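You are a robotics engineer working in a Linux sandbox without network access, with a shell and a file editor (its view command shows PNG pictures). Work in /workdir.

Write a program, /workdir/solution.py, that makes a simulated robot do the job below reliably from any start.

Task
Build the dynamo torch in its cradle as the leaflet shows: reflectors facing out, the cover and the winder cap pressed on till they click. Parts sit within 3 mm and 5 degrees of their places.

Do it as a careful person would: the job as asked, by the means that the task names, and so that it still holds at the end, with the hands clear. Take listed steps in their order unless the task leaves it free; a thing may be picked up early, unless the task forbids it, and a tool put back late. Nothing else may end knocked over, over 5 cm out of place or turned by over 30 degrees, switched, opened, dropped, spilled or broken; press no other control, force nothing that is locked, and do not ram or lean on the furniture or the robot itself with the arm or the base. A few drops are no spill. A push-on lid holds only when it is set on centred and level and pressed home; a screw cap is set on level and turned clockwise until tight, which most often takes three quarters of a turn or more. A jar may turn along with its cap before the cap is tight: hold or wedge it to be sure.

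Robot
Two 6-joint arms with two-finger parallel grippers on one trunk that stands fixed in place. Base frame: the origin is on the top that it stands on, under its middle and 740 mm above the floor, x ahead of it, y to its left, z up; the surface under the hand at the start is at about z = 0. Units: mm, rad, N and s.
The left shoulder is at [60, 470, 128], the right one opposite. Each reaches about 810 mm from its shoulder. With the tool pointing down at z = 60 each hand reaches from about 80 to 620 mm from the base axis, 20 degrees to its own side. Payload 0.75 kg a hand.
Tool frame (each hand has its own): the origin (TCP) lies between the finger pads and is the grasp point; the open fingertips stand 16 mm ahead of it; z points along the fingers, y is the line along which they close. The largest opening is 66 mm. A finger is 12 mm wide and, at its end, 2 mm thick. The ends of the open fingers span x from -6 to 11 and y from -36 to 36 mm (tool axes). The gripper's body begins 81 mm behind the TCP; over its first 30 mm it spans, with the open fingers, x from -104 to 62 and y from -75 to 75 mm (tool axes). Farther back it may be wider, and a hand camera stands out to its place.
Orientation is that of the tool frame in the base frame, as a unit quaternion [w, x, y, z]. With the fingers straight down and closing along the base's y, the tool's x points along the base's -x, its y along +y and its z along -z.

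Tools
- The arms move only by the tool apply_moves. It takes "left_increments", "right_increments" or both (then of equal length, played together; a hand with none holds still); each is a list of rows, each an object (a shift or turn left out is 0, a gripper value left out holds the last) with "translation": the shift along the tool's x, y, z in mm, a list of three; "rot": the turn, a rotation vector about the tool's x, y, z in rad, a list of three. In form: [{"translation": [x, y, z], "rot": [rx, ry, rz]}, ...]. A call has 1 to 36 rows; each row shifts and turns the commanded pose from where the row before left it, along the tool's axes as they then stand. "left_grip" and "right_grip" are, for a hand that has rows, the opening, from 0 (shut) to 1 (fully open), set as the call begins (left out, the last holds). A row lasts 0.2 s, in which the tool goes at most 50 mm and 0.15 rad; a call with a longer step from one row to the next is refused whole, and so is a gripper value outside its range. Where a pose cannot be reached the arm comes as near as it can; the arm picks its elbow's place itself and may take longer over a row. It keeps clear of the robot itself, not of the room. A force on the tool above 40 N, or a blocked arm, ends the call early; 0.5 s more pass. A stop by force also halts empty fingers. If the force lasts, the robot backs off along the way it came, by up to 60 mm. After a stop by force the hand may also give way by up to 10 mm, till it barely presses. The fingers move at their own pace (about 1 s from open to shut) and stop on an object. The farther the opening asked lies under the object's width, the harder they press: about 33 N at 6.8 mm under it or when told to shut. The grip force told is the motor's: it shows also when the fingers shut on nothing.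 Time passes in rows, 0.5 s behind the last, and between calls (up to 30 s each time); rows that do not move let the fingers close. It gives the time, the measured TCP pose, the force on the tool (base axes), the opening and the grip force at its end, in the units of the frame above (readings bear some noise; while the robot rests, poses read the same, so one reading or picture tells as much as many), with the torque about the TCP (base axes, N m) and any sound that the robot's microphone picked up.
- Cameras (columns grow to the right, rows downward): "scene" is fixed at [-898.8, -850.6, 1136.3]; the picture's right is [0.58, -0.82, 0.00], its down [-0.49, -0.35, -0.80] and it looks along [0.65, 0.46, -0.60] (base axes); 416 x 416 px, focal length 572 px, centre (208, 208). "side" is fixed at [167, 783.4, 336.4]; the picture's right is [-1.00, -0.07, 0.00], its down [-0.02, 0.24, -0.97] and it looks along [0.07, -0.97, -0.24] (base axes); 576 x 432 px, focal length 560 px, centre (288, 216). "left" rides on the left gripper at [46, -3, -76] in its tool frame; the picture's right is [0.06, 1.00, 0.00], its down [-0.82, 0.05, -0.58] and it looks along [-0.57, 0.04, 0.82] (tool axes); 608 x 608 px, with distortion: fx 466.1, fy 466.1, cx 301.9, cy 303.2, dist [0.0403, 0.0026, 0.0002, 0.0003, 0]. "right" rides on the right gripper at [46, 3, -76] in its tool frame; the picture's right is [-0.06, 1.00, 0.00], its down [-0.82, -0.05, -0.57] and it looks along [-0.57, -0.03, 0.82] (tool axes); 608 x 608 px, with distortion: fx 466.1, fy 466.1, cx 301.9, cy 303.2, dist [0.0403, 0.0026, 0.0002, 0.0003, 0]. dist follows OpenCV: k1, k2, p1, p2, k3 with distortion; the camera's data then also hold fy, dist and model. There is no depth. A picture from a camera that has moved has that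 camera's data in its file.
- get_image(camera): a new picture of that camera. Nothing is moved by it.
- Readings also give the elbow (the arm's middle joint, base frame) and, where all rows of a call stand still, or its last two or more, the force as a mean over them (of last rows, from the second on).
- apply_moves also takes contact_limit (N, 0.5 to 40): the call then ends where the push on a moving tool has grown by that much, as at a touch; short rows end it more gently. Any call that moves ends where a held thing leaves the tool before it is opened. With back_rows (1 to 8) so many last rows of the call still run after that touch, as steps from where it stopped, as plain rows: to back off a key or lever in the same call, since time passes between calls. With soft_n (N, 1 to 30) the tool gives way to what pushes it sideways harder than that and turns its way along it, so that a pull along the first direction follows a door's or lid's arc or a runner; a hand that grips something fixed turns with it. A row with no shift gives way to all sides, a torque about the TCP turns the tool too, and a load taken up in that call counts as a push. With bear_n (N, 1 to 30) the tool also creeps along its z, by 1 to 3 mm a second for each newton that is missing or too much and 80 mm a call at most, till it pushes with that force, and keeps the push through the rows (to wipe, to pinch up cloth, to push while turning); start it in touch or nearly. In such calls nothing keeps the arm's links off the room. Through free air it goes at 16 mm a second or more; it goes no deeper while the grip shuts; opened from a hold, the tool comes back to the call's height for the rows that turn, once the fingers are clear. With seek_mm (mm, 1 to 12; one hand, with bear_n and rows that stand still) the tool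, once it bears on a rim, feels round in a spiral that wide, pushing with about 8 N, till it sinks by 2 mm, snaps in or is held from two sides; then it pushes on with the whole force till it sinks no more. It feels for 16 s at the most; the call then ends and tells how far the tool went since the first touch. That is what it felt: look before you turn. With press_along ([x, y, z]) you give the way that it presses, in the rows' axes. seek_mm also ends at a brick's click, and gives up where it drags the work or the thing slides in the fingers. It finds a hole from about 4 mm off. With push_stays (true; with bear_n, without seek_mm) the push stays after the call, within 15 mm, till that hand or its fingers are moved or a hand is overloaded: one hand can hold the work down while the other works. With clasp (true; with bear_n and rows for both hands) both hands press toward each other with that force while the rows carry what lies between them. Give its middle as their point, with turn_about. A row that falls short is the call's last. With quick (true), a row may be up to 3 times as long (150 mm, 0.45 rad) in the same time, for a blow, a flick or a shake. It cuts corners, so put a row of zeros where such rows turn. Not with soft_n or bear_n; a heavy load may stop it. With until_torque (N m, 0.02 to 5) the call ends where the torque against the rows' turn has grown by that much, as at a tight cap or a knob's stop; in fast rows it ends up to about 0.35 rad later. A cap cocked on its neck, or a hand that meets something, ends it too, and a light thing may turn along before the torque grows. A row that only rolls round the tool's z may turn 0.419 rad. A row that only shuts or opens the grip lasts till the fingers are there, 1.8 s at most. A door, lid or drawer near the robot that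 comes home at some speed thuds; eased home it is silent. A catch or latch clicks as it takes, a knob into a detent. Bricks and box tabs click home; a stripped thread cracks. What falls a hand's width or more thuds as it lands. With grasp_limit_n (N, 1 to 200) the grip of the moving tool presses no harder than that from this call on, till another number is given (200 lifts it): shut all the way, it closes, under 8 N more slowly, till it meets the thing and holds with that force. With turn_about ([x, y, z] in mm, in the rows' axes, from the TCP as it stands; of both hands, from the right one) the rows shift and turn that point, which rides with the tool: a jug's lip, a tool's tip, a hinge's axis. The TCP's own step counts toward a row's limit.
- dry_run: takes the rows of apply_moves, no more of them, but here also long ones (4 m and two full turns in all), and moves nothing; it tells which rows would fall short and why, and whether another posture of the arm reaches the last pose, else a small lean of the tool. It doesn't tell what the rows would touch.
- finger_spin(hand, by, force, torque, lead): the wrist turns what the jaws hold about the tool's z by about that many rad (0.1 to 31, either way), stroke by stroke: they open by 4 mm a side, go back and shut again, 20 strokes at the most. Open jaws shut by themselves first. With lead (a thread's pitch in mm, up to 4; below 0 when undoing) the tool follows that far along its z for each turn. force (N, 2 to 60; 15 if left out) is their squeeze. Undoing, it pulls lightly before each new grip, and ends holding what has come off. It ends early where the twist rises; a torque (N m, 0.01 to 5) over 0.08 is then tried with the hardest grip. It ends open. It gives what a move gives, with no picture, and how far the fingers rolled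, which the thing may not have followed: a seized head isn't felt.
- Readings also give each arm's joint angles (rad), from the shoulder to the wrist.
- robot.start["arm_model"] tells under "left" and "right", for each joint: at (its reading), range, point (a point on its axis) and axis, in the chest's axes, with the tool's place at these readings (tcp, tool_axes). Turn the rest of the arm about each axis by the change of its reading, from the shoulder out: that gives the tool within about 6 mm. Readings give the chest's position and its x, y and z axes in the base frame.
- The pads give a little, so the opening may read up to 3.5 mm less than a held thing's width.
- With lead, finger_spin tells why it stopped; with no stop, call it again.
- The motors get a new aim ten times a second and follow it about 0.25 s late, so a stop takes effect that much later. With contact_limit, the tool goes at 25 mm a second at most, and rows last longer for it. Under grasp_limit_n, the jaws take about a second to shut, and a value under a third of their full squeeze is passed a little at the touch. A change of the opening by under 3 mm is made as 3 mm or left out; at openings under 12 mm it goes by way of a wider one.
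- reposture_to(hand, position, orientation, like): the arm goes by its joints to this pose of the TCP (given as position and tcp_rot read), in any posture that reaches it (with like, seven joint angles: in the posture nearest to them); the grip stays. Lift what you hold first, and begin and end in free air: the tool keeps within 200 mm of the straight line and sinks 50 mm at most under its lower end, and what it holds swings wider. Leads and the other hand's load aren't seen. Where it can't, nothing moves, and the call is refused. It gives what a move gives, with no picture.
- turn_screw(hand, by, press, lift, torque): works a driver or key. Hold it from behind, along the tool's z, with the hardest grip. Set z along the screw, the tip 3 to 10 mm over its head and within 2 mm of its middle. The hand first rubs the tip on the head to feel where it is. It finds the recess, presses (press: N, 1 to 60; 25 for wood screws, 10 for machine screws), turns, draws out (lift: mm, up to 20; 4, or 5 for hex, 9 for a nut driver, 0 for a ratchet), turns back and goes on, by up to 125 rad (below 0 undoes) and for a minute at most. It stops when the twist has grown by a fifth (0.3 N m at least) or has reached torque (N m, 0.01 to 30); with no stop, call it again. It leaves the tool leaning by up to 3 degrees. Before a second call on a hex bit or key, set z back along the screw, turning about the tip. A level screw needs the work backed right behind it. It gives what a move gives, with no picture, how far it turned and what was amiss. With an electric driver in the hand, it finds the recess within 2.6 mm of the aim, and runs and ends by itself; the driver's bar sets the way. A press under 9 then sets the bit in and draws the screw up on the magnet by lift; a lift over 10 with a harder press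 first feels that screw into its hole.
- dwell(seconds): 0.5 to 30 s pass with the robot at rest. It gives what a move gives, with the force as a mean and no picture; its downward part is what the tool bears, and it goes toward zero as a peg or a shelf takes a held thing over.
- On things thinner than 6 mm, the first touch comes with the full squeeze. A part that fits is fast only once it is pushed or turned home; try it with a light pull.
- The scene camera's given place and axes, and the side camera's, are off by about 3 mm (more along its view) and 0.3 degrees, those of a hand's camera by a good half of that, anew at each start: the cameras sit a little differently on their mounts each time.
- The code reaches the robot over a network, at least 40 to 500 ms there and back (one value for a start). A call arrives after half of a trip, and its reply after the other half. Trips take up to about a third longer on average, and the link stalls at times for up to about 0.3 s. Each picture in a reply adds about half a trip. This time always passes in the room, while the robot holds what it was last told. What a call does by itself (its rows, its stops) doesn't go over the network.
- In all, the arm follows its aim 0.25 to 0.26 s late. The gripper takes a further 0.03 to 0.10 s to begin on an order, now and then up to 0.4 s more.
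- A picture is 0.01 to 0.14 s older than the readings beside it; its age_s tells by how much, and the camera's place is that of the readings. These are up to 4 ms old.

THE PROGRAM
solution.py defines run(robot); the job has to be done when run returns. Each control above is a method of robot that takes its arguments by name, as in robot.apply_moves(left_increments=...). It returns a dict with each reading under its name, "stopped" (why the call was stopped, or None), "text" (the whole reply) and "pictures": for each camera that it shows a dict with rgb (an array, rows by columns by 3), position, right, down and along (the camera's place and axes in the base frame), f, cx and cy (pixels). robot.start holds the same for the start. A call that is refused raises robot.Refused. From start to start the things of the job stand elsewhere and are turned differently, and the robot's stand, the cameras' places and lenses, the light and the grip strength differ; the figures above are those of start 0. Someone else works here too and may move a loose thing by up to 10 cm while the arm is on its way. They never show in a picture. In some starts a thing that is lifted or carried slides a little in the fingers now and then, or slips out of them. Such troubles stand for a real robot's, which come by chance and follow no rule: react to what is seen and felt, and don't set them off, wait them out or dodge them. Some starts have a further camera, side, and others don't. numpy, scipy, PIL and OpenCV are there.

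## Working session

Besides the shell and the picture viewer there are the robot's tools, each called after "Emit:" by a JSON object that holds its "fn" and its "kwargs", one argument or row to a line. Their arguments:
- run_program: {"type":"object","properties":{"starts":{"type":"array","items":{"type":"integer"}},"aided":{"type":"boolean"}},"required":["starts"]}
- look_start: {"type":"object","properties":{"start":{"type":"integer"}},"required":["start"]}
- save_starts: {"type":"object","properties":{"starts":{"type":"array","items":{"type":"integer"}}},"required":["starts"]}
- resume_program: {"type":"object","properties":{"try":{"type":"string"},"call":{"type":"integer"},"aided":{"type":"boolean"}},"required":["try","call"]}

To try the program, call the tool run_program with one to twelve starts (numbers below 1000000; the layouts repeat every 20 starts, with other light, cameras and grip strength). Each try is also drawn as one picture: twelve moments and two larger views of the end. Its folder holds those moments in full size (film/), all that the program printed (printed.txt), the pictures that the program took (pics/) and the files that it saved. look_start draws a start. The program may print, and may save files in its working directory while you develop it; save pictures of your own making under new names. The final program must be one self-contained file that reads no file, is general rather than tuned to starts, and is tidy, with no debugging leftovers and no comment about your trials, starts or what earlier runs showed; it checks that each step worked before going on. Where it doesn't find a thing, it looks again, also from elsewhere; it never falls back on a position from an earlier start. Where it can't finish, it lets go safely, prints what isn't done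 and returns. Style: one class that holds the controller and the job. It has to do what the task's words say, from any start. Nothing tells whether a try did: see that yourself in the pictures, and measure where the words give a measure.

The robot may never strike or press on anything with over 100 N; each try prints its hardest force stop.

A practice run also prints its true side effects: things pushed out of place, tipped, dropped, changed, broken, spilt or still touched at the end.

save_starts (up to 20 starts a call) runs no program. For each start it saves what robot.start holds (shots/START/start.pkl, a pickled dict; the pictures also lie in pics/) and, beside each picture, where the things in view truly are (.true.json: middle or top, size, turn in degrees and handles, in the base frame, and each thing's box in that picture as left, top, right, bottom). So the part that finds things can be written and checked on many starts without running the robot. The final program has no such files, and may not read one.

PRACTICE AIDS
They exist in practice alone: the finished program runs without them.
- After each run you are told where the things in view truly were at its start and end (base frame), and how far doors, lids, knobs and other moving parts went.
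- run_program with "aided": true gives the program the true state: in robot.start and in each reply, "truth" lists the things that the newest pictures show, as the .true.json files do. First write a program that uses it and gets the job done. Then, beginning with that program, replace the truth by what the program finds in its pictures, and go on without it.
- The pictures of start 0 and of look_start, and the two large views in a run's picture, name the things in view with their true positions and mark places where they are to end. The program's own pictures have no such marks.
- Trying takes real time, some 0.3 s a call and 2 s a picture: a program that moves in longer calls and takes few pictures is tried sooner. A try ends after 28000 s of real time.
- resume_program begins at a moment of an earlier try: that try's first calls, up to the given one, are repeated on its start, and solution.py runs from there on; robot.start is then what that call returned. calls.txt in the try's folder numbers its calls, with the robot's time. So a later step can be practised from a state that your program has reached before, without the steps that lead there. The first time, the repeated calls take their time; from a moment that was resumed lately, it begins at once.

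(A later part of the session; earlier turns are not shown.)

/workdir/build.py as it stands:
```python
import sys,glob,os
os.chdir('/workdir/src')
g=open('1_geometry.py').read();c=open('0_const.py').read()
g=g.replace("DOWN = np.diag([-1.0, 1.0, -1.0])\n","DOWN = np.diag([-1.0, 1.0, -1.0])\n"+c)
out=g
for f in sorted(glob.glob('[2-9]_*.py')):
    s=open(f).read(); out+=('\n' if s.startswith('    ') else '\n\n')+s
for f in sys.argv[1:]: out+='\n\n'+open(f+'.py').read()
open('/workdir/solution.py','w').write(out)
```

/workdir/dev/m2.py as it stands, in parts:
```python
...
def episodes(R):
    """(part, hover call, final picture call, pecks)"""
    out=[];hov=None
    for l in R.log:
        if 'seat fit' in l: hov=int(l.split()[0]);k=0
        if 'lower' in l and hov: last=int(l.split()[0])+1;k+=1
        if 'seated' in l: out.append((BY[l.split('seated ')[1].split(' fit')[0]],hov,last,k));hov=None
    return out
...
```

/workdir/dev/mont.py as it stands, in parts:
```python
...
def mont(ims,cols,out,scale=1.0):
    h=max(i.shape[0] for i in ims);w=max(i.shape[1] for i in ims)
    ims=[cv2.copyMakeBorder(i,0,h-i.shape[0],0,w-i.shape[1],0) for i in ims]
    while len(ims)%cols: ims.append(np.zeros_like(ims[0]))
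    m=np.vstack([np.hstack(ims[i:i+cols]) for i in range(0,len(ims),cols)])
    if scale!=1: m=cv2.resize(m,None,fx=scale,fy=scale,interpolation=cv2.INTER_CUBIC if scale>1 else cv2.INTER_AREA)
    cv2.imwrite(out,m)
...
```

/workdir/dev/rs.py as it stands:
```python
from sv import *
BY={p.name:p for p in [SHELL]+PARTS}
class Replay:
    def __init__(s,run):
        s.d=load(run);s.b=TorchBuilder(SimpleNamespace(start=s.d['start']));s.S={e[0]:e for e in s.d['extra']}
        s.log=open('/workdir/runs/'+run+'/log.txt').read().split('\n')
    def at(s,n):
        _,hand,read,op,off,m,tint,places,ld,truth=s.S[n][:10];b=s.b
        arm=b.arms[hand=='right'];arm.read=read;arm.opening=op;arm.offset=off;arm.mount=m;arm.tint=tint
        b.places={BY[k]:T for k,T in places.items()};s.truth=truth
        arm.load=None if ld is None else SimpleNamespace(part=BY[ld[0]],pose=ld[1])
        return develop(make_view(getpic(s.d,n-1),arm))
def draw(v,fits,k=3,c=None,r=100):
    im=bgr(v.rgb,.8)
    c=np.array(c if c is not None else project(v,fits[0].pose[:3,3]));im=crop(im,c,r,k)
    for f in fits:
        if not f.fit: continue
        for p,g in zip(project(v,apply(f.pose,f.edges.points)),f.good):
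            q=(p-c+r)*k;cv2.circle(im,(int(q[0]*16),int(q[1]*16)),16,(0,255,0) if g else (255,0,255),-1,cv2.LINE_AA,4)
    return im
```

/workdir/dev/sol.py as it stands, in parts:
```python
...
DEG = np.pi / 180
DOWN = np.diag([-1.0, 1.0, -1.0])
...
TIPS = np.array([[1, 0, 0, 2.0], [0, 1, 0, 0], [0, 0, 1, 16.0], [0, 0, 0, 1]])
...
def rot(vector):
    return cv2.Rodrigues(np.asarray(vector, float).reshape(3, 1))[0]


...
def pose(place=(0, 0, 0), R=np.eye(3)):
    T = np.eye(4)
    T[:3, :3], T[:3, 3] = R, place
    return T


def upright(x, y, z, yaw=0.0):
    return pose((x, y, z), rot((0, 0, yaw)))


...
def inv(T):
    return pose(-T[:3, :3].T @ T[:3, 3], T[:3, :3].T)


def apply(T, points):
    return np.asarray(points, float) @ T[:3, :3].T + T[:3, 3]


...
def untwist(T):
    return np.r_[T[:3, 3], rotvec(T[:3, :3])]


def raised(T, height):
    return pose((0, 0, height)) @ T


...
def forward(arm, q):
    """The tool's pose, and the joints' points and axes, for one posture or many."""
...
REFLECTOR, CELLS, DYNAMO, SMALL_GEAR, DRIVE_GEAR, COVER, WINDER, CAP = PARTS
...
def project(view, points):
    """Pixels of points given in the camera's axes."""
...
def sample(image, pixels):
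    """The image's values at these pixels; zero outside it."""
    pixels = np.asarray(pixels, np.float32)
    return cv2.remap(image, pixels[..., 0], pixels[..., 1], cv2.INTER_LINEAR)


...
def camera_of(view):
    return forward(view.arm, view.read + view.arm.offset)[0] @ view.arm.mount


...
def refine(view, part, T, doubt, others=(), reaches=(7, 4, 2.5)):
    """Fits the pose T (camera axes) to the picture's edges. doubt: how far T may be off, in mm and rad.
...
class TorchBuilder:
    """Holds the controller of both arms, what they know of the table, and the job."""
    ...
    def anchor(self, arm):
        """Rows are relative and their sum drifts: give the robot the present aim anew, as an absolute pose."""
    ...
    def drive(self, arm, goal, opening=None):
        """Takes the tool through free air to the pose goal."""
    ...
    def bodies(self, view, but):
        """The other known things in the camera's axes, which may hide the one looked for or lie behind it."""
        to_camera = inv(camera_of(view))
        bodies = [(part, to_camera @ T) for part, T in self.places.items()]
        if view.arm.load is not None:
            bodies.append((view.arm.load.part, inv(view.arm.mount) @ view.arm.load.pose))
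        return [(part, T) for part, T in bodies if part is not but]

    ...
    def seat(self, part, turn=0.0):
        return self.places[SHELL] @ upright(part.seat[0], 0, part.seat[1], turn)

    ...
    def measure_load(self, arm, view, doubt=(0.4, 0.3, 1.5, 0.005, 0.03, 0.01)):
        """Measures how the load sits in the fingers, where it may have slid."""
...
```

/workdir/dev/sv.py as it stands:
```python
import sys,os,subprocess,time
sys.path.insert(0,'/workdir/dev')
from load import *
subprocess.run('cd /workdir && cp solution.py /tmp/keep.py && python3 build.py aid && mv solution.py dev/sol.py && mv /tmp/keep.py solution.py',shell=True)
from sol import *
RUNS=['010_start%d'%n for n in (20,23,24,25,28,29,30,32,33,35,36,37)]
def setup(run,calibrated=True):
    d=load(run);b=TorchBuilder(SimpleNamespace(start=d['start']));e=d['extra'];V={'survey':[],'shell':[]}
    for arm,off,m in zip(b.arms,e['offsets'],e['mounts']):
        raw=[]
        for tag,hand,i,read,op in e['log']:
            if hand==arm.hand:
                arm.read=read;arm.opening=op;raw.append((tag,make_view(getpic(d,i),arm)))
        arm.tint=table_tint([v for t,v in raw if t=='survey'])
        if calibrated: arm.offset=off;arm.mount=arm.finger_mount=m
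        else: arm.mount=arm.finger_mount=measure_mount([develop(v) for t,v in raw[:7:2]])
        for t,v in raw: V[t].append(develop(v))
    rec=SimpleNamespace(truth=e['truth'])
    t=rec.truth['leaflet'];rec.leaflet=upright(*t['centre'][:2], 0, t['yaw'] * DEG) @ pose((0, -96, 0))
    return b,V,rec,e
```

View /workdir/pics/t.png

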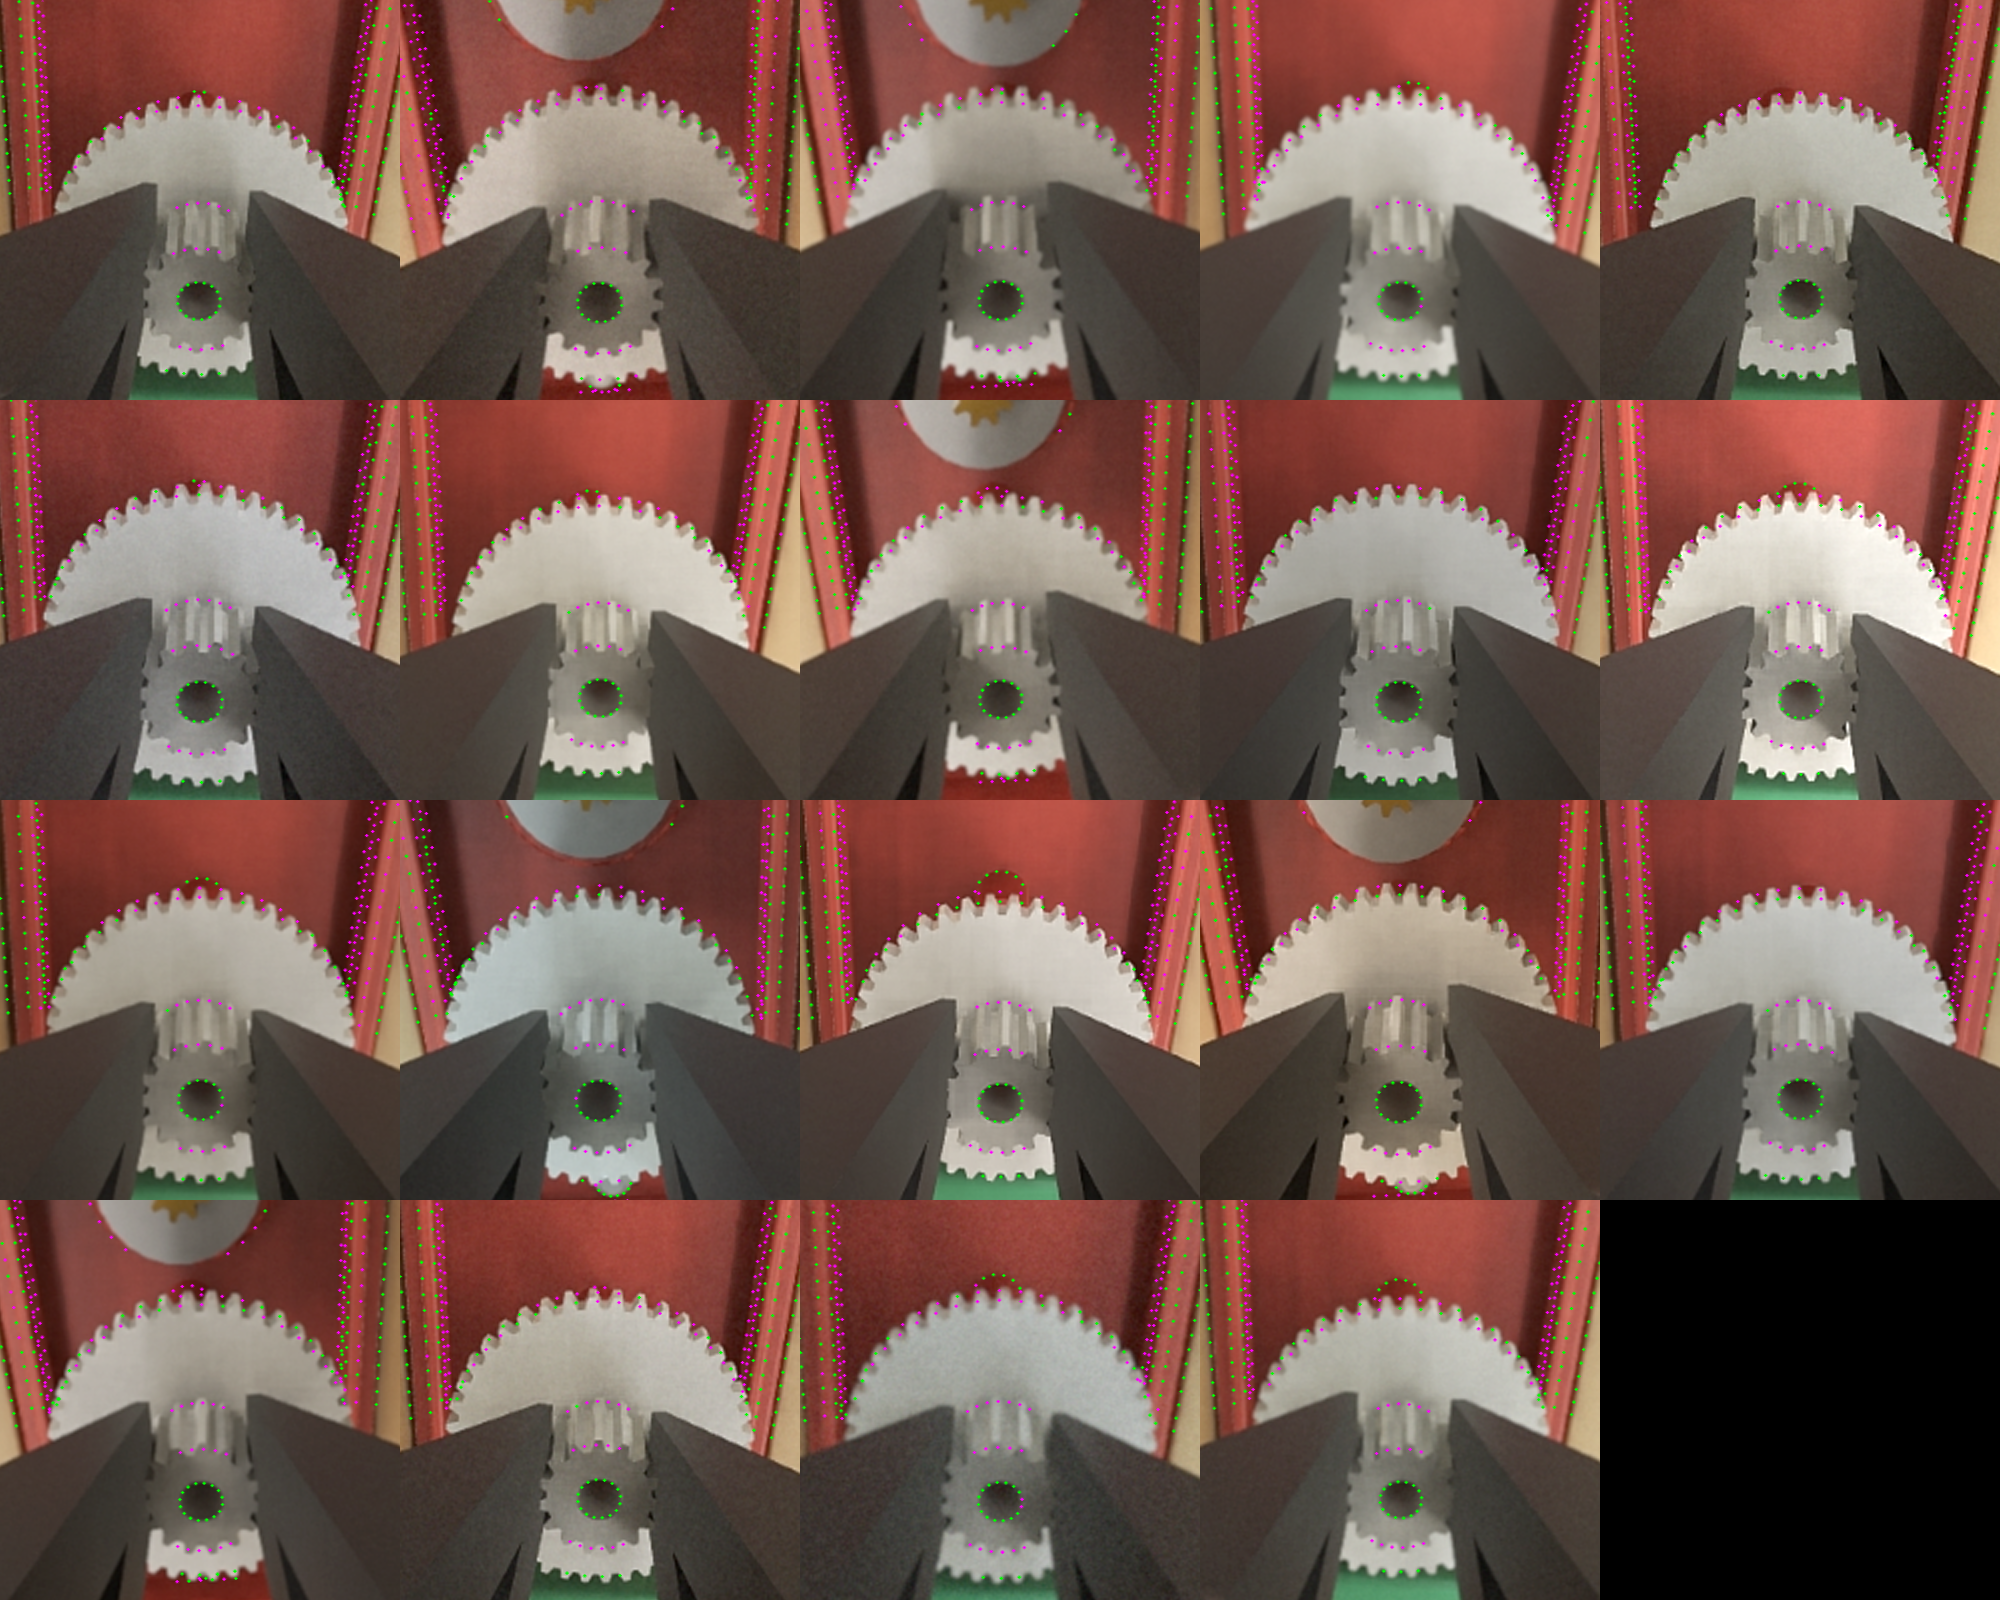

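```bash
cd /workdir && cat > dev/m4.py <<'E'
from m2 import *
ims=[]
for run in sys.argv[1:]:
    R=Replay(run);b=R.b
    for p,h,e,k in episodes(R):
        if p is not CAP: continue
        for n in [n for n in R.S if h<=n<=e]:
            v=R.at(n);fl=b.measure_load(v.arm,v);cam=camera_of(v);S=b.seat(p);o=lambda T:(inv(S)@T)[:3,3]
            f=refine(v,DRIVE_GEAR,inv(cam)@b.places[DRIVE_GEAR],(1.5,1.5,.4,.004,.004,.05),b.bodies(v,DRIVE_GEAR),(9,6,4,2.5))
            g=refine(v,WINDER,inv(cam)@b.places[WINDER],(1.5,1.5,.4,.01,.02,.05),b.bodies(v,WINDER),(9,6,4,2.5))
            print(n,'load',o(cam@fl.pose),'gear',o(cam@f.pose)[:2] if f.fit else '-',f.count,'winder',o(cam@g.pose@pose((0,0,10)))if g.fit else '-',g.count)
            if n in (h,e) or len(ims)%5: ims.append(draw(v,[fl,f,g],3,project(v,fl.pose[:3,3])-(0,10),65))
mont(ims[:15]+ims[-5:],5,'/workdir/pics/t.png',1)
E
cd dev; python3 m4.py 013_start114 013_start112
```

```text
497 load [ 0.44  0.23 29.  ] gear [0.74 0.3 ] 40 winder [-0.23 -0.2  -1.93] 131
503 load [1.34 1.34 5.73] gear - 0 winder [ 0.94  0.74 -1.98] 136
512 load [1.28 1.25 5.94] gear - 0 winder [ 0.55  1.6  -1.97] 106
518 load [-0.22  0.35  5.89] gear - 0 winder [ 0.4   1.13 -1.85] 109
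527 load [0.6  0.41 5.96] gear - 0 winder [ 0.79  0.99 -1.86] 109
536 load [1.12 0.5  6.01] gear - 0 winder [ 0.66  1.16 -1.96] 112
542 load [0.09 0.71 5.99] gear - 0 winder [ 0.86  1.02 -1.87] 110
550 load [ 1.03 -0.45  5.92] gear - 0 winder [ 0.7   0.98 -1.91] 104
559 load [ 0.78 -1.61  6.09] gear - 0 winder [ 0.44  0.84 -1.91] 101
568 load [0.94 0.45 6.15] gear - 0 winder [ 0.95  0.96 -1.92] 111
577 load [ 0.54 -0.42  5.86] gear - 0 winder [ 1.49  0.68 -1.89] 110
583 load [0.24 0.34 5.97] gear - 0 winder [ 1.4   0.74 -1.97] 106
592 load [0.11 0.36 5.99] gear - 0 winder [ 1.22  0.95 -1.81] 112
599 load [-0.35 -0.63  5.68] gear - 0 winder [ 1.21  0.82 -1.93] 111
607 load [-0.63  1.46  5.54] gear - 0 winder [ 0.94  0.51 -1.93] 140
616 load [-1.06  0.77  5.71] gear - 0 winder [ 0.89  0.86 -1.88] 114
623 load [1.62 2.17 5.98] gear - 0 winder [ 0.97  0.89 -1.92] 141
629 load [0.61 1.44 6.07] gear - 0 winder [ 0.75  0.5  -1.92] 143
636 load [-0.2   0.07  5.89] gear - 0 winder [ 1.08  0.8  -1.91] 111
642 load [-0.56 -0.03  5.52] gear - 0 winder [ 1.21  0.83 -1.88] 116
651 load [ 3.64 -0.59  5.87] gear - 0 winder [ 1.21  0.53 -1.99] 106
658 load [0.08 2.33 5.9 ] gear - 0 winder [ 0.75  0.53 -1.89] 141
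669 load [2.84 0.19 1.4 ] gear - 0 winder [ 0.94 -0.11 -2.  ] 108
385 load [ 0.86 -0.91 27.45] gear [-1.29 -0.07] 44 winder [-0.53  0.33 -1.8 ] 101
394 load [-0.86  1.39  5.75] gear - 0 winder [-0.82  0.27 -1.97] 62
402 load [-0.31  0.26  5.76] gear - 0 winder [-1.29  0.41 -1.94] 65
408 load [0.09 1.26 5.84] gear - 0 winder [-1.3   0.36 -1.93] 64
417 load [-0.23  0.43  5.89] gear - 0 winder [-1.28  0.43 -1.89] 62
428 load [-1.26  0.89  1.33] gear - 0 winder [-0.67  0.82 -1.93] 58
```

View /workdir/pics/t.png

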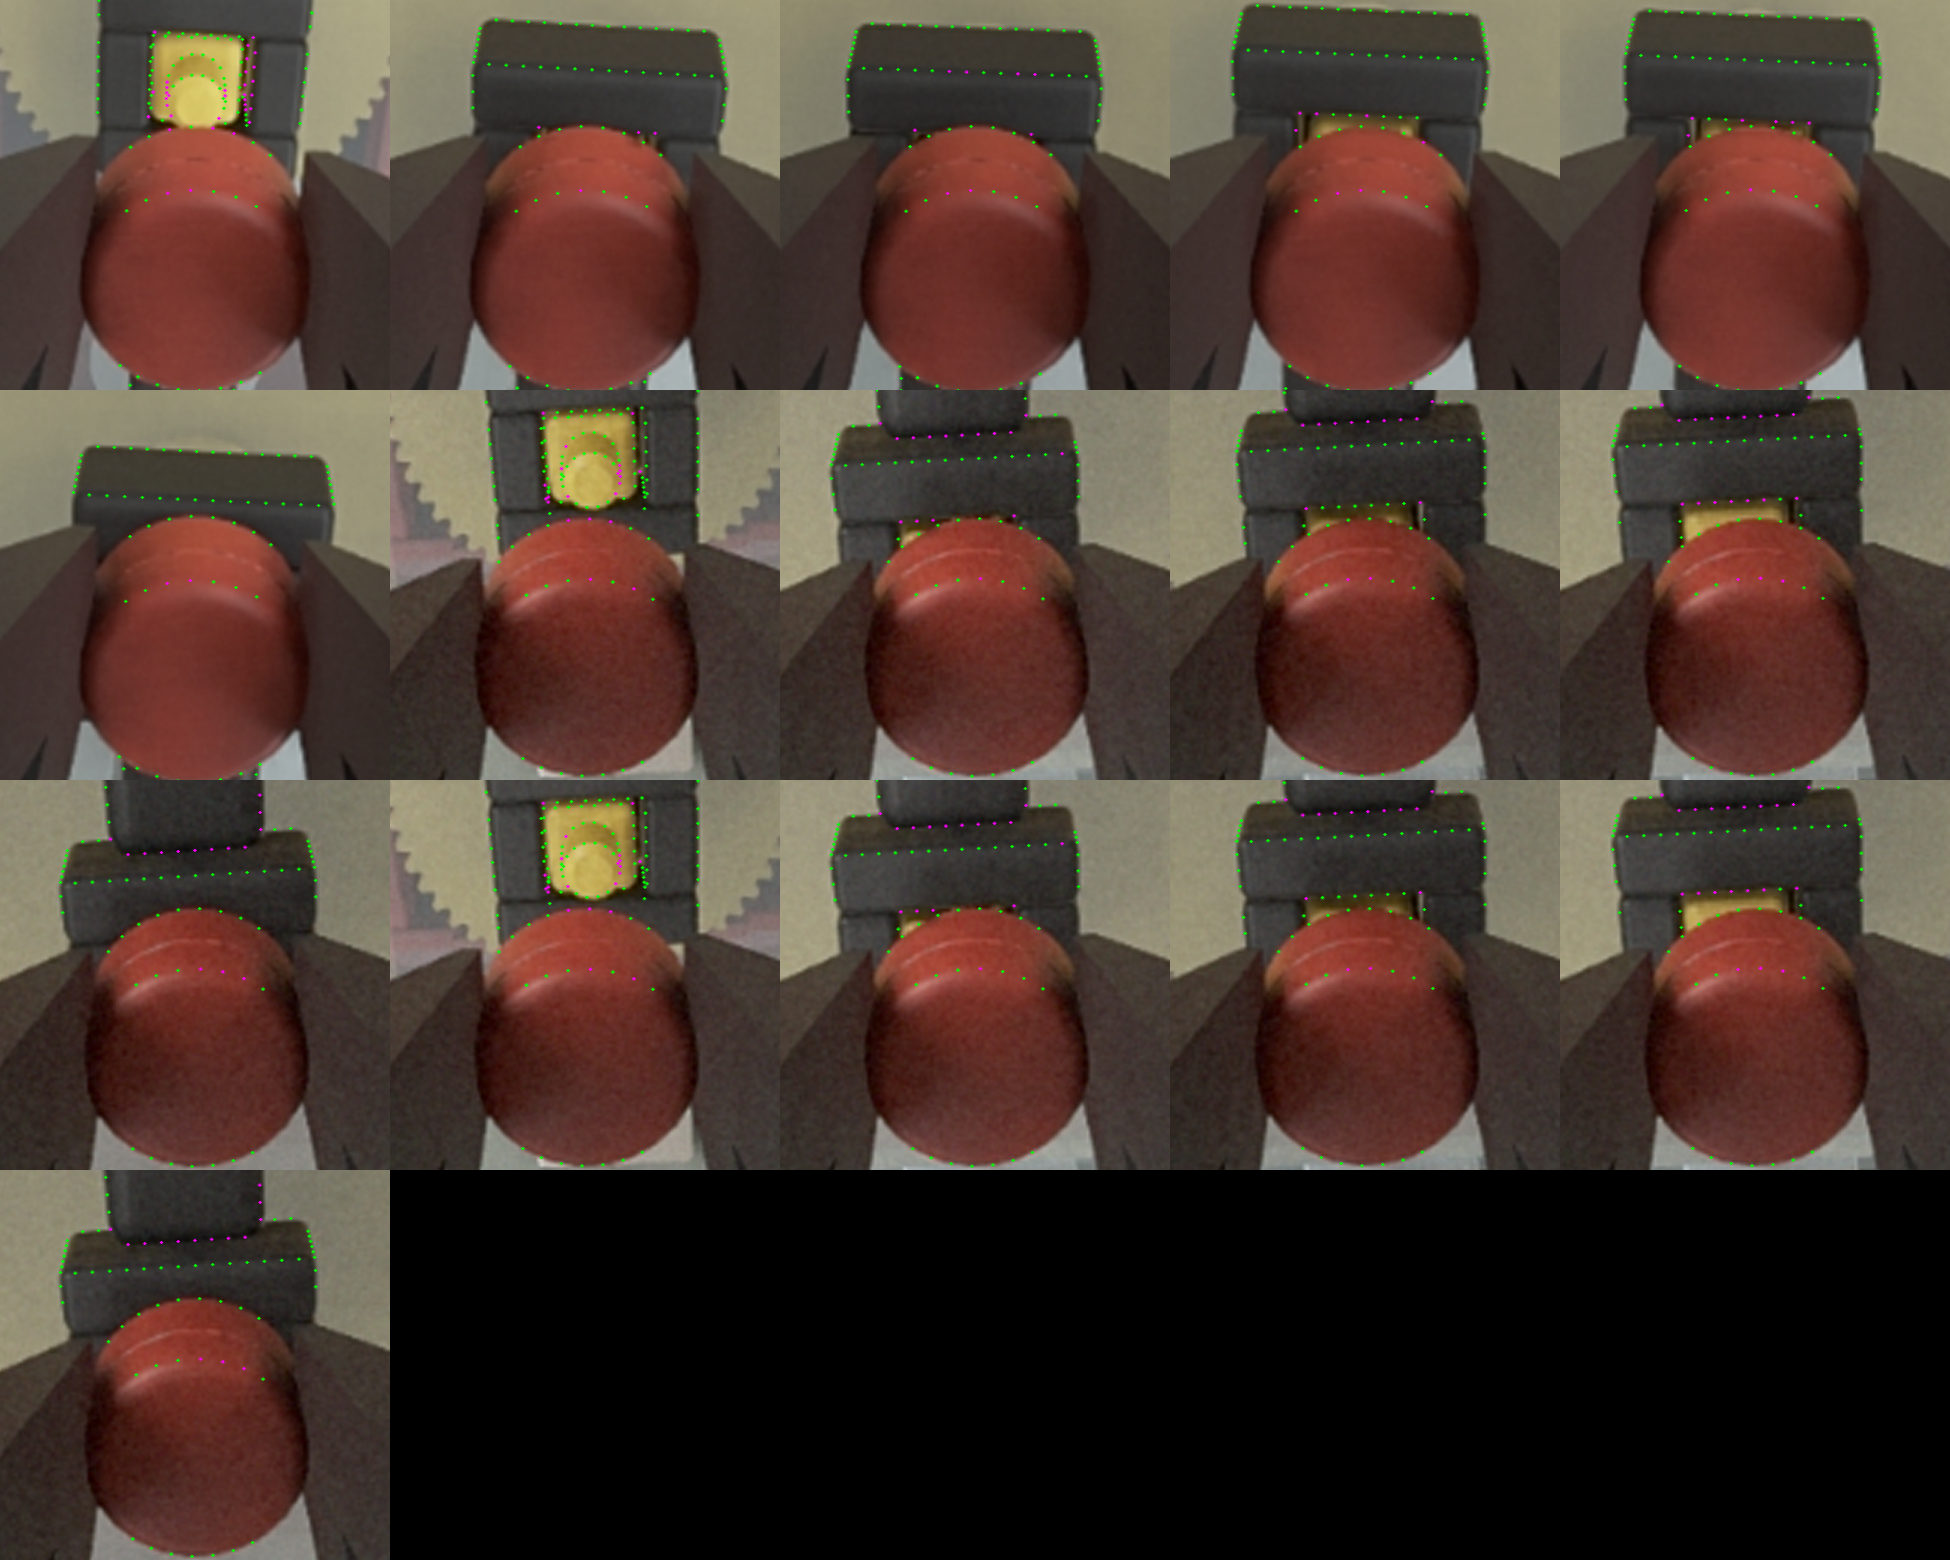

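```bash
cd /workdir && cat runs/013_start116/log.txt | cut -c1-160 | sed -n '3,45p'; grep -n "winder" runs/012_start102/log.txt | cut -c1-160 | head -12; ls runs/013_start116/film
```

```text
  79 learn left 7 [-0.06  0.11 -0.04  0.21  2.29 -0.24]
  79 find cover 24 [ 369.98 -143.7 ] -75 T [377.0, -144.0, 13.0] y-75.0 t0
  79 find winder 24 [ 281.13 -113.6 ] -15 T [266.0, -106.0, 13.0] y-11.0 t0
  79 find reflector block 24 [414.62  28.45] -60 T [422.0, 30.0, 13.0] y-67.0 t0
  79 find drive gear 24 [252.28 291.32] 0 T [260.0, 293.0, 15.0] y110.0 t0
  79 find cell pack 24 [112.11 348.54] 0 T [119.0, 349.0, 11.0] y-2.0 t0
  79 find small gear 24 [453.02 414.41] 0 T [460.0, 414.0, 7.0] y159.0 t0
  79 find dynamo 24 [143.48 139.63] 0 T [151.0, 141.0, 9.0] y110.0 t0
  79 find winder cap 24 [390.2  -20.03] 0 T [398.0, -20.0, 6.0] y-36.0 t0
  79 == plan reflector block left gap 13 
  82 locate reflector block True suits 0.72 fit 0.92 n 273 [-1.    0.44 -0.1  -6.68] [414.5   29.53  -0.1 ] -67 T [422.0, 30.0, 13.0] y-67.0 t0
  82 == plan reflector block left gap 9 
  85 locate reflector block False suits 0.05 fit 0.92 n 273 [0. 0. 0. 0.] [414.5   29.53  -0.1 ] -67 T [475.0, 57.0, 13.0] y-67.0 t0
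  85 !! reflector block: the reflector block is not where it was
  85 == plan reflector block left gap 9 
  88 locate reflector block False suits 0.08 fit 0.92 n 273 [0. 0. 0. 0.] [414.5   29.53  -0.1 ] -67 T [482.0, 60.0, 13.0] y-67.0 t0
  94 find reflector block 3 [475.38  58.06] -75 T [482.0, 60.0, 13.0] y-67.0 t0
  97 locate reflector block True suits 0.91 fit 0.75 n 139 [-0.85  0.06  0.28  7.48] [475.21  58.9    0.28] -68 T [482.0, 60.0, 13.0] y-67.0 t0
  97 == plan reflector block left gap 12 
 100 locate reflector block True suits 0.92 fit 0.98 n 173 [ 0.19  0.41 -0.86  0.22] [475.66  58.88  -0.58] -67 T [482.0, 60.0, 13.0] y-67.0 t0
 102 locate reflector block True suits 0.92 fit 0.98 n 209 [ 0.04 -0.09 -0.28  0.02] [475.59  58.8   -0.85] -67 T [482.0, 60.0, 13.0] y-67.0 t0
 110 !! reflector block: the fingers do not get down beside the reflector block
 110 == plan reflector block left gap 11 
 113 locate reflector block True suits 0.94 fit 0.81 n 150 [-0.18 -0.29  0.51 -0.14] [475.25  58.86  -0.34] -67 T [482.0, 60.0, 13.0] y-67.0 t0
 113 == plan reflector block left gap 11 
 116 locate reflector block True suits 0.93 fit 0.98 n 174 [ 0.28  0.21 -0.06  0.11] [475.55  58.68  -0.4 ] -67 T [482.0, 60.0, 13.0] y-67.0 t0
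 118 locate reflector block True suits 0.93 fit 0.98 n 207 [-0.36  0.06 -0.3   0.02] [475.47  59.04  -0.7 ] -67 T [482.0, 60.0, 13.0] y-67.0 t0
 127    load fit 1.00 n 153 [ 2.64  0.15 26.5 ] [ -0.41  -0.09 179.96] open 43.2
 130    load fit 0.95 n 145 [ 2.68  0.12 26.29] [ -0.85  -0.1  179.98] open 43.2
 130    seat fit 0.75 n 276 [0.27 0.19 0.09]
 141    lower [0. 0.] from [ 0.47  0.25 12.85] to [-0.42  0.66 -0.24] 
 142    load fit 0.86 n 102 [ 2.92  0.13 26.06] [   0.46    0.14 -179.97] open 43.2
 149    seated reflector block fit 0.97 n 145 [ 0.11  0.96  0.11  0.27 -0.62 -0.12] T [322.0, 169.0, 29.0] y-80.0 t0
 149 !! cell pack: no arm can bring the cell pack to its place
 149 !! cell pack: no arm can bring the cell pack to its place
 149 !! cell pack: no arm can bring the cell pack to its place
 149 !! cell pack: no arm can bring the cell pack to its place
 149 !! cell pack: no arm can bring the cell pack to its place
 149 !! cell pack: no arm can bring the cell pack to its place
Traceback (most recent call last):
  File "solution.py", line 1508, in run
    try: b.build()
         ~~~~~~~^^
5:  84 find winder 25 [  42.21 -331.73] -45 T [17.0, -314.0, 13.0] y-49.0 t0
11:  84 find winder cap 25 [149.24 -62.26] 0 T [143.0, -61.0, 6.0] y-8.0 t0
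80: 297 == plan winder right gap 11 [  40. -280.]
81: 300 locate winder True suits 0.94 fit 0.78 n 139 [ 2.75 -1.25  0.55 -3.18] [  43.27 -334.56    0.55] -48 T [17.0, -314.0, 13.0] y-49.0 t0
82: 300 == plan winder right gap 9 [  40. -280.]
83: 303 locate winder True suits 0.94 fit 0.81 n 145 [ 0.16  0.25  0.04 -0.  ] [  43.56 -334.51    0.58] -48 T [17.0, -314.0, 13.0] y-49.0 t0
84: 307 locate winder True suits 0.92 fit 0.79 n 147 [0.25 0.15 0.02 0.  ] [  43.84 -334.59    0.61] -48 T [17.0, -314.0, 13.0] y-49.0 t0
85: 317 !! winder: the fingers do not get down beside the winder
86: 317 == plan winder right gap 9 [  40. -280.]
87: 320 locate winder True suits 0.94 fit 0.76 n 136 [-0.72 -0.43 -0.15 -0.06] [  43.05 -334.34    0.45] -48 T [17.0, -314.0, 13.0] y-49.0 t0
88: 320 == plan winder right gap 10 [  40. -280.]
89: 323 locate winder True suits 0.93 fit 0.80 n 144 [0.22 0.43 0.13 0.07] [  43.52 -334.22    0.58] -48 T [17.0, -314.0, 13.0] y-49.0 t0
00_0s.png
01_17s.png
02_34s.png
03_51s.png
04_69s.png
05_89s.png
06_102s.png
07_123s.png
08_157s.png
09_191s.png
10_226s.png
11_252s.png
```

View /workdir/runs/013_start116/film.png

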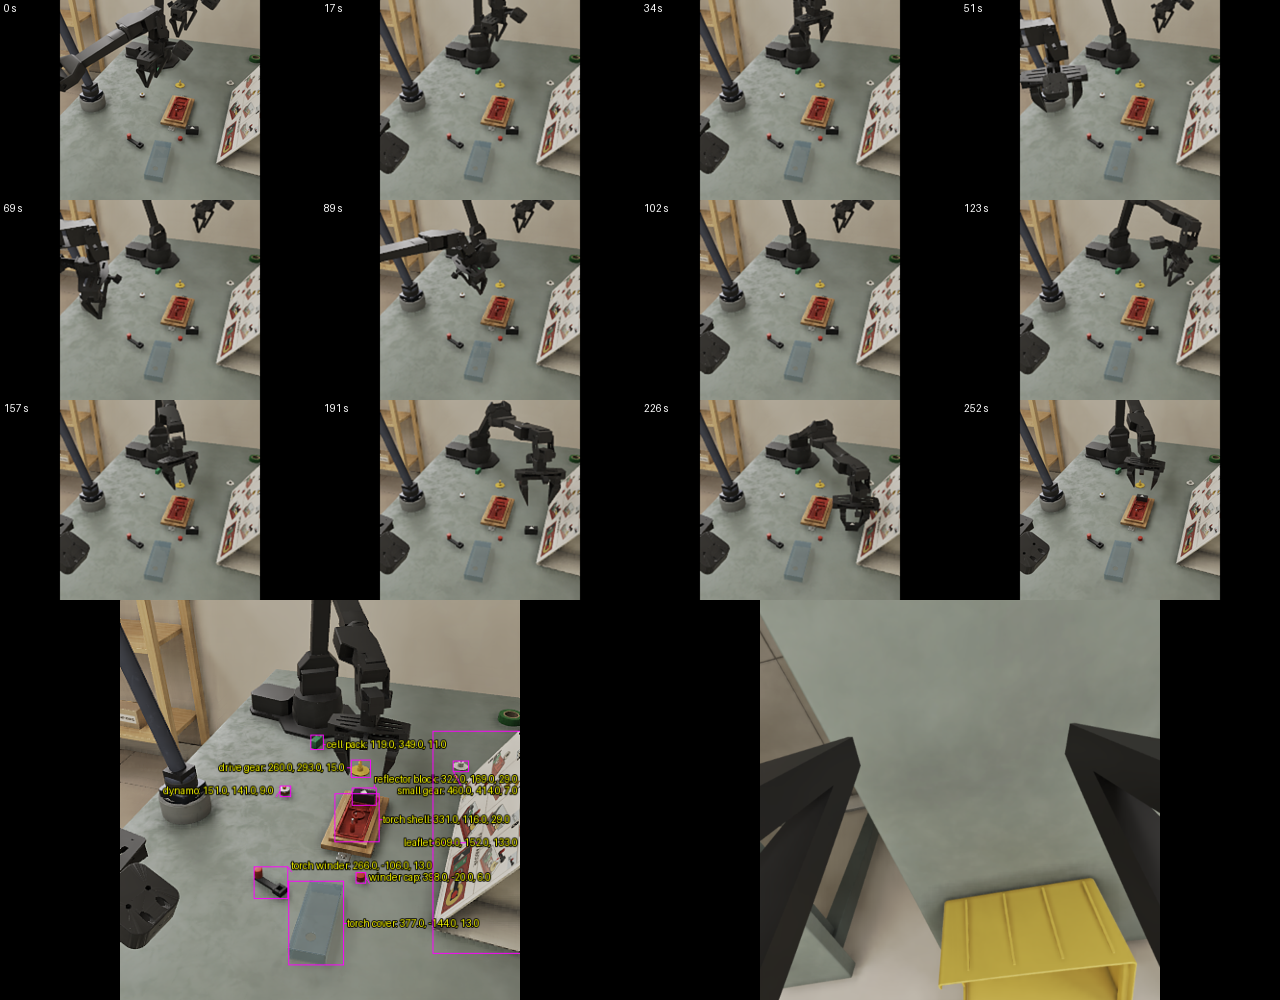

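```bash
cd /workdir && cat > dev/p1.py <<'E'
from rs import *
run,side=sys.argv[1],int(sys.argv[2]);R=Replay(run);b=R.b
last={}
for n,e in R.S.items(): last[e[1]]=e
c=b.arms[side].points[1]*(1,1,0);cand=[]
for n in R.S:
    e=R.S[n];l=last[e[1]];R.S[n]=e[:4]+l[4:7]+e[7:]
    v=R.at(n)
    pts=c+np.array([(x,y,10) for x in range(-120,121,30) for y in range(-120,121,30)],float)
    P=apply(inv(camera_of(v)),pts);s=(sample(v.free,project(v,P)[None])[0]*(P[:,2]>30)).mean()
    cand.append((s/np.linalg.norm(P.mean(0)),n))
ims=[]
for s,n in sorted(cand)[::-1][:3]:
    v=R.at(n);im=bgr(v.rgb,.6)
    for r,z,col in((110,0,(0,255,0)),(110,25,(0,255,255)),(85,85,(255,0,255)),(65,200,(255,255,0))):
        for a in np.arange(72)*5*DEG:
            p=project(v,apply(inv(camera_of(v)),c+(r*np.cos(a),r*np.sin(a),z)));cv2.circle(im,tuple(map(int,p)),1,col,-1)
    ims.append(im)
ims2=[]
for s,n in sorted(cand)[::-1][:3]:
    v=R.at(n);st=np.arange(-304,304)/1.6
    g=np.stack(np.meshgrid(-st,-st,indexing='ij'),-1);P=apply(inv(camera_of(v)),c+np.dstack([g,np.zeros(g.shape[:2])]))
    im=sample(bgr(v.rgb,.6),project(v,P))
    for r in (50,100,150): cv2.circle(im,(304,304),int(r*1.6),(0,255,0),1)
    ims2.append(im)
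mont(ims+ims2,3,'/workdir/pics/t.png',1)
E
cd dev; python3 p1.py 012_start102 1
```

```text
(no output)
```

View /workdir/pics/t.png

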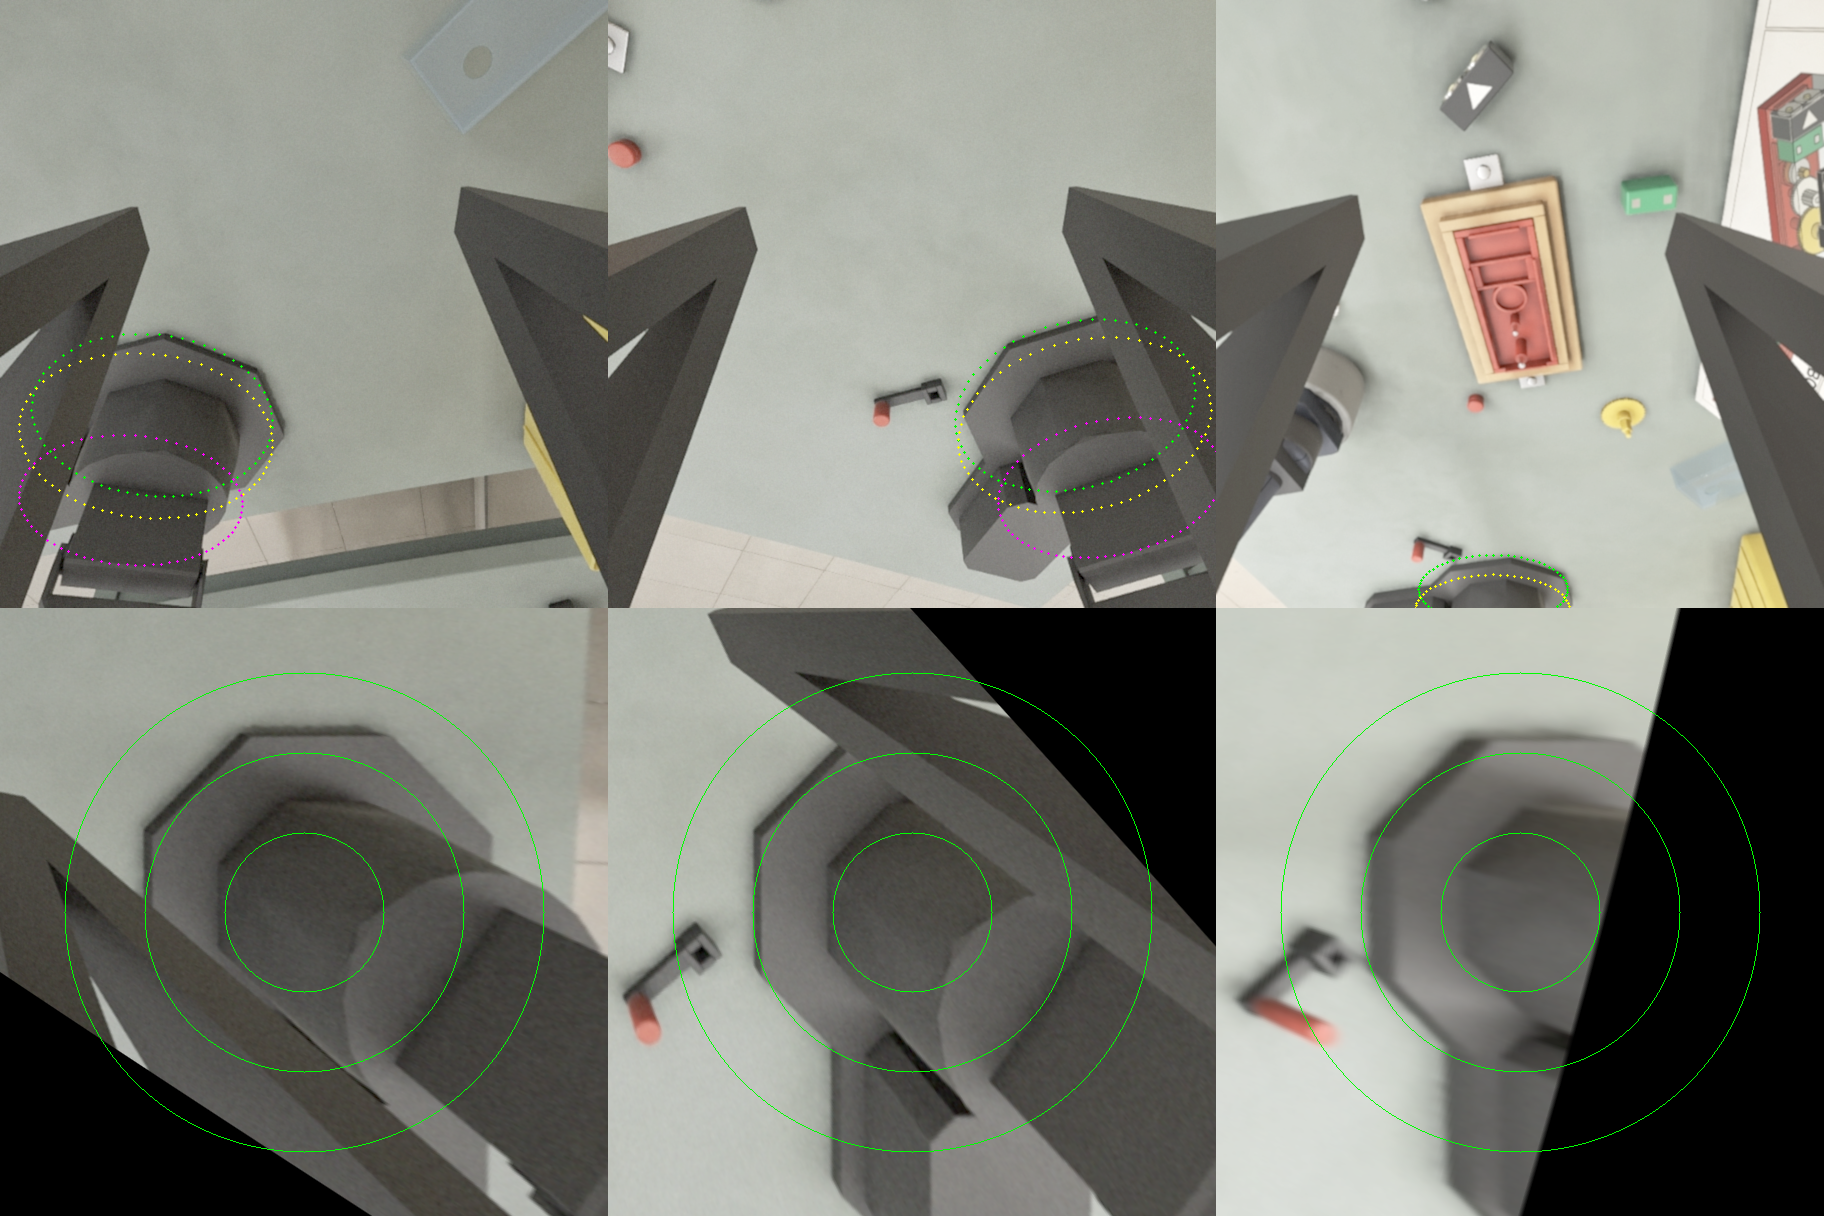

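```bash
cd /workdir && cat > src/x6.py <<'E'
def run(robot):
    b = TorchBuilder(robot); arm = b.arms[1]
    c = arm.points[1] * (1, 1, 0)
    b.drive(arm, pose(c + (200, 120, 200), DOWN))
    here = forward(arm, arm.aim)[0]
    def rows(poses):
        out = []
        for a, t in zip([here] + poses, poses):
            s = untwist(inv(a) @ t); out.append({'translation': s[:3].tolist(), 'rot': s[3:].tolist()})
        return out
    for r, yaw in ((170, 0), (120, 0), (120, 90), (135, 170)):
        T = upright(*c, 30 * DEG) @ upright(r, 0, 21, yaw * DEG) @ pose(R=DOWN)
        rep = robot.dry_run(right_increments=rows([raised(T, 80), raised(T, 30), T]))
        print(r, yaw, {k: v for k, v in rep.items() if k != 'pictures'})
E
python3 build.py x6
```

```text
(no output)
```

Emit:
{"fn": "run_program", "kwargs": {
  "starts": [2]
}}

```text
start 2: the program ran to its end; ended at 4 s after 6 calls; force stops 0; side effects: none; picture: runs/014_start2/film.png
truly, at the start (base frame, mm): reflector block middle [224.0, 212.0, 13.0], turned -57.0 degrees; cell pack middle [320.0, 118.0, 11.0], turned -96.0 degrees; dynamo middle [212.0, 269.0, 9.0], turned 170.0 degrees; small gear middle [50.0, 81.0, 7.0], turned -25.0 degrees; drive gear middle [280.0, -115.0, 15.0], turned -143.0 degrees; torch winder middle [17.0, -314.0, 13.0], turned -49.0 degrees; torch cover middle [396.0, -210.0, 13.0], turned -151.0 degrees; winder cap middle [143.0, -61.0, 6.0], turned -8.0 degrees; leaflet middle [469.0, 90.0, 133.0], turned -96.0 degrees; torch shell middle [208.0, 56.0, 29.0], turned -93.0 degrees
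truly, at the end (base frame, mm): reflector block middle [224.0, 212.0, 13.0], turned -57.0 degrees; cell pack middle [320.0, 118.0, 11.0], turned -96.0 degrees; dynamo middle [212.0, 269.0, 9.0], turned 170.0 degrees; small gear middle [50.0, 81.0, 7.0], turned -25.0 degrees; drive gear middle [280.0, -115.0, 15.0], turned -143.0 degrees; torch winder middle [17.0, -314.0, 13.0], turned -49.0 degrees; torch cover middle [396.0, -210.0, 13.0], turned -151.0 degrees; winder cap middle [143.0, -61.0, 6.0], turned -8.0 degrees; leaflet middle [469.0, 90.0, 133.0], turned -96.0 degrees; parts bin middle [469.0, -499.0, 63.0], turned -3.0 degrees; torch shell middle [208.0, 56.0, 29.0], turned -93.0 degrees
170 0 {'stopped': None, 'text': 'every row is in reach', 'every row is in reach': ''}
120 0 {'stopped': None, 'text': "right hand would fall short: row 2, 3 (row 2: the arm would meet the robot's body; short by 51.0 mm and 0.0 rad; no clear posture reaches the last pose from here; it does with the tool turned by [-0.506, 0.14, 0.0] rad about the base axes)", 'right hand would fall short': "row 2, 3 (row 2: the arm would meet the robot's body; short by 51.0 mm and 0.0 rad; no clear posture reaches the last pose from here; it does with the tool turned by [-0.506, 0.14, 0.0] rad about the base axes)"}
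120 90 {'stopped': None, 'text': "right hand would fall short: row 2, 3 (row 2: the arm would meet the robot's body; short by 50.0 mm and 0.0 rad; no clear posture reaches the last pose from here)", 'right hand would fall short': "row 2, 3 (row 2: the arm would meet the robot's body; short by 50.0 mm and 0.0 rad; no clear posture reaches the last pose from here)"}
135 170 {'stopped': None, 'text': 'right hand would fall short: row 1, 2, 3 (row 1: joint 6 at its end (1 is at the shoulder); short by 13.0 mm and 0.244 rad; no clear posture reaches the last pose from here; it does with the tool turned by [-0.244, 0.105, 0.0] rad about the base axes)', 'right hand would fall short': 'row 1, 2, 3 (row 1: joint 6 at its end (1 is at the shoulder); short by 13.0 mm and 0.244 rad; no clear posture reaches the last pose from here; it does with the tool turned by [-0.244, 0.105, 0.0] rad about the base axes)'}
```

```bash
cd /workdir && cat > src/x6.py <<'E'
import pickle
def run(robot):
    b = TorchBuilder(robot); arm = b.arms[1]
    c = arm.points[1] * (1, 1, 0); data = []
    def rows(poses):
        out = []
        for a, t in zip([here] + poses, poses):
            s = untwist(inv(a) @ t); out.append({'translation': s[:3].tolist(), 'rot': s[3:].tolist()})
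        return out
    for az, z in ((22, 5), (90, 5), (90, 12), (90, 60)):
        A = upright(*c, az * DEG)
        b.drive(arm, A @ pose((200, 0, 200), DOWN)); b.anchor(arm)
        here = forward(arm, arm.aim)[0]
        for lean in (-12, 0, 12, 25, 35, 45):
            line = []
            for yaw in (-165, -135, -90, -45, 0, 45, 90, 135, 165):
                def goal(r): return A @ pose((r, 0, z), rot((0, lean * DEG, 0)) @ rot((0, 0, yaw * DEG)) @ DOWN) @ inv(TIPS)
                lo, hi, why = 80, 208, ''
                while hi - lo > 2:
                    r = (lo + hi) / 2; T = goal(r)
                    rep = robot.dry_run(right_increments=rows([raised(goal(230), 120), raised(T, 30), T]))
                    ok = rep['text'].startswith('every')
                    data.append((T, ok, rep['text']))
                    if ok: hi = r
                    else: lo, why = r, rep['text'].split('(')[1][7:30]
                line.append('%d%s' % (hi, '' if 'would meet' in why else '[%s]' % why[:9]))
            print(az, z, lean, ' '.join(line))
    pickle.dump(data, open('dry.pkl', 'wb'))
E
python3 build.py x6
```

```text
(no output)
```

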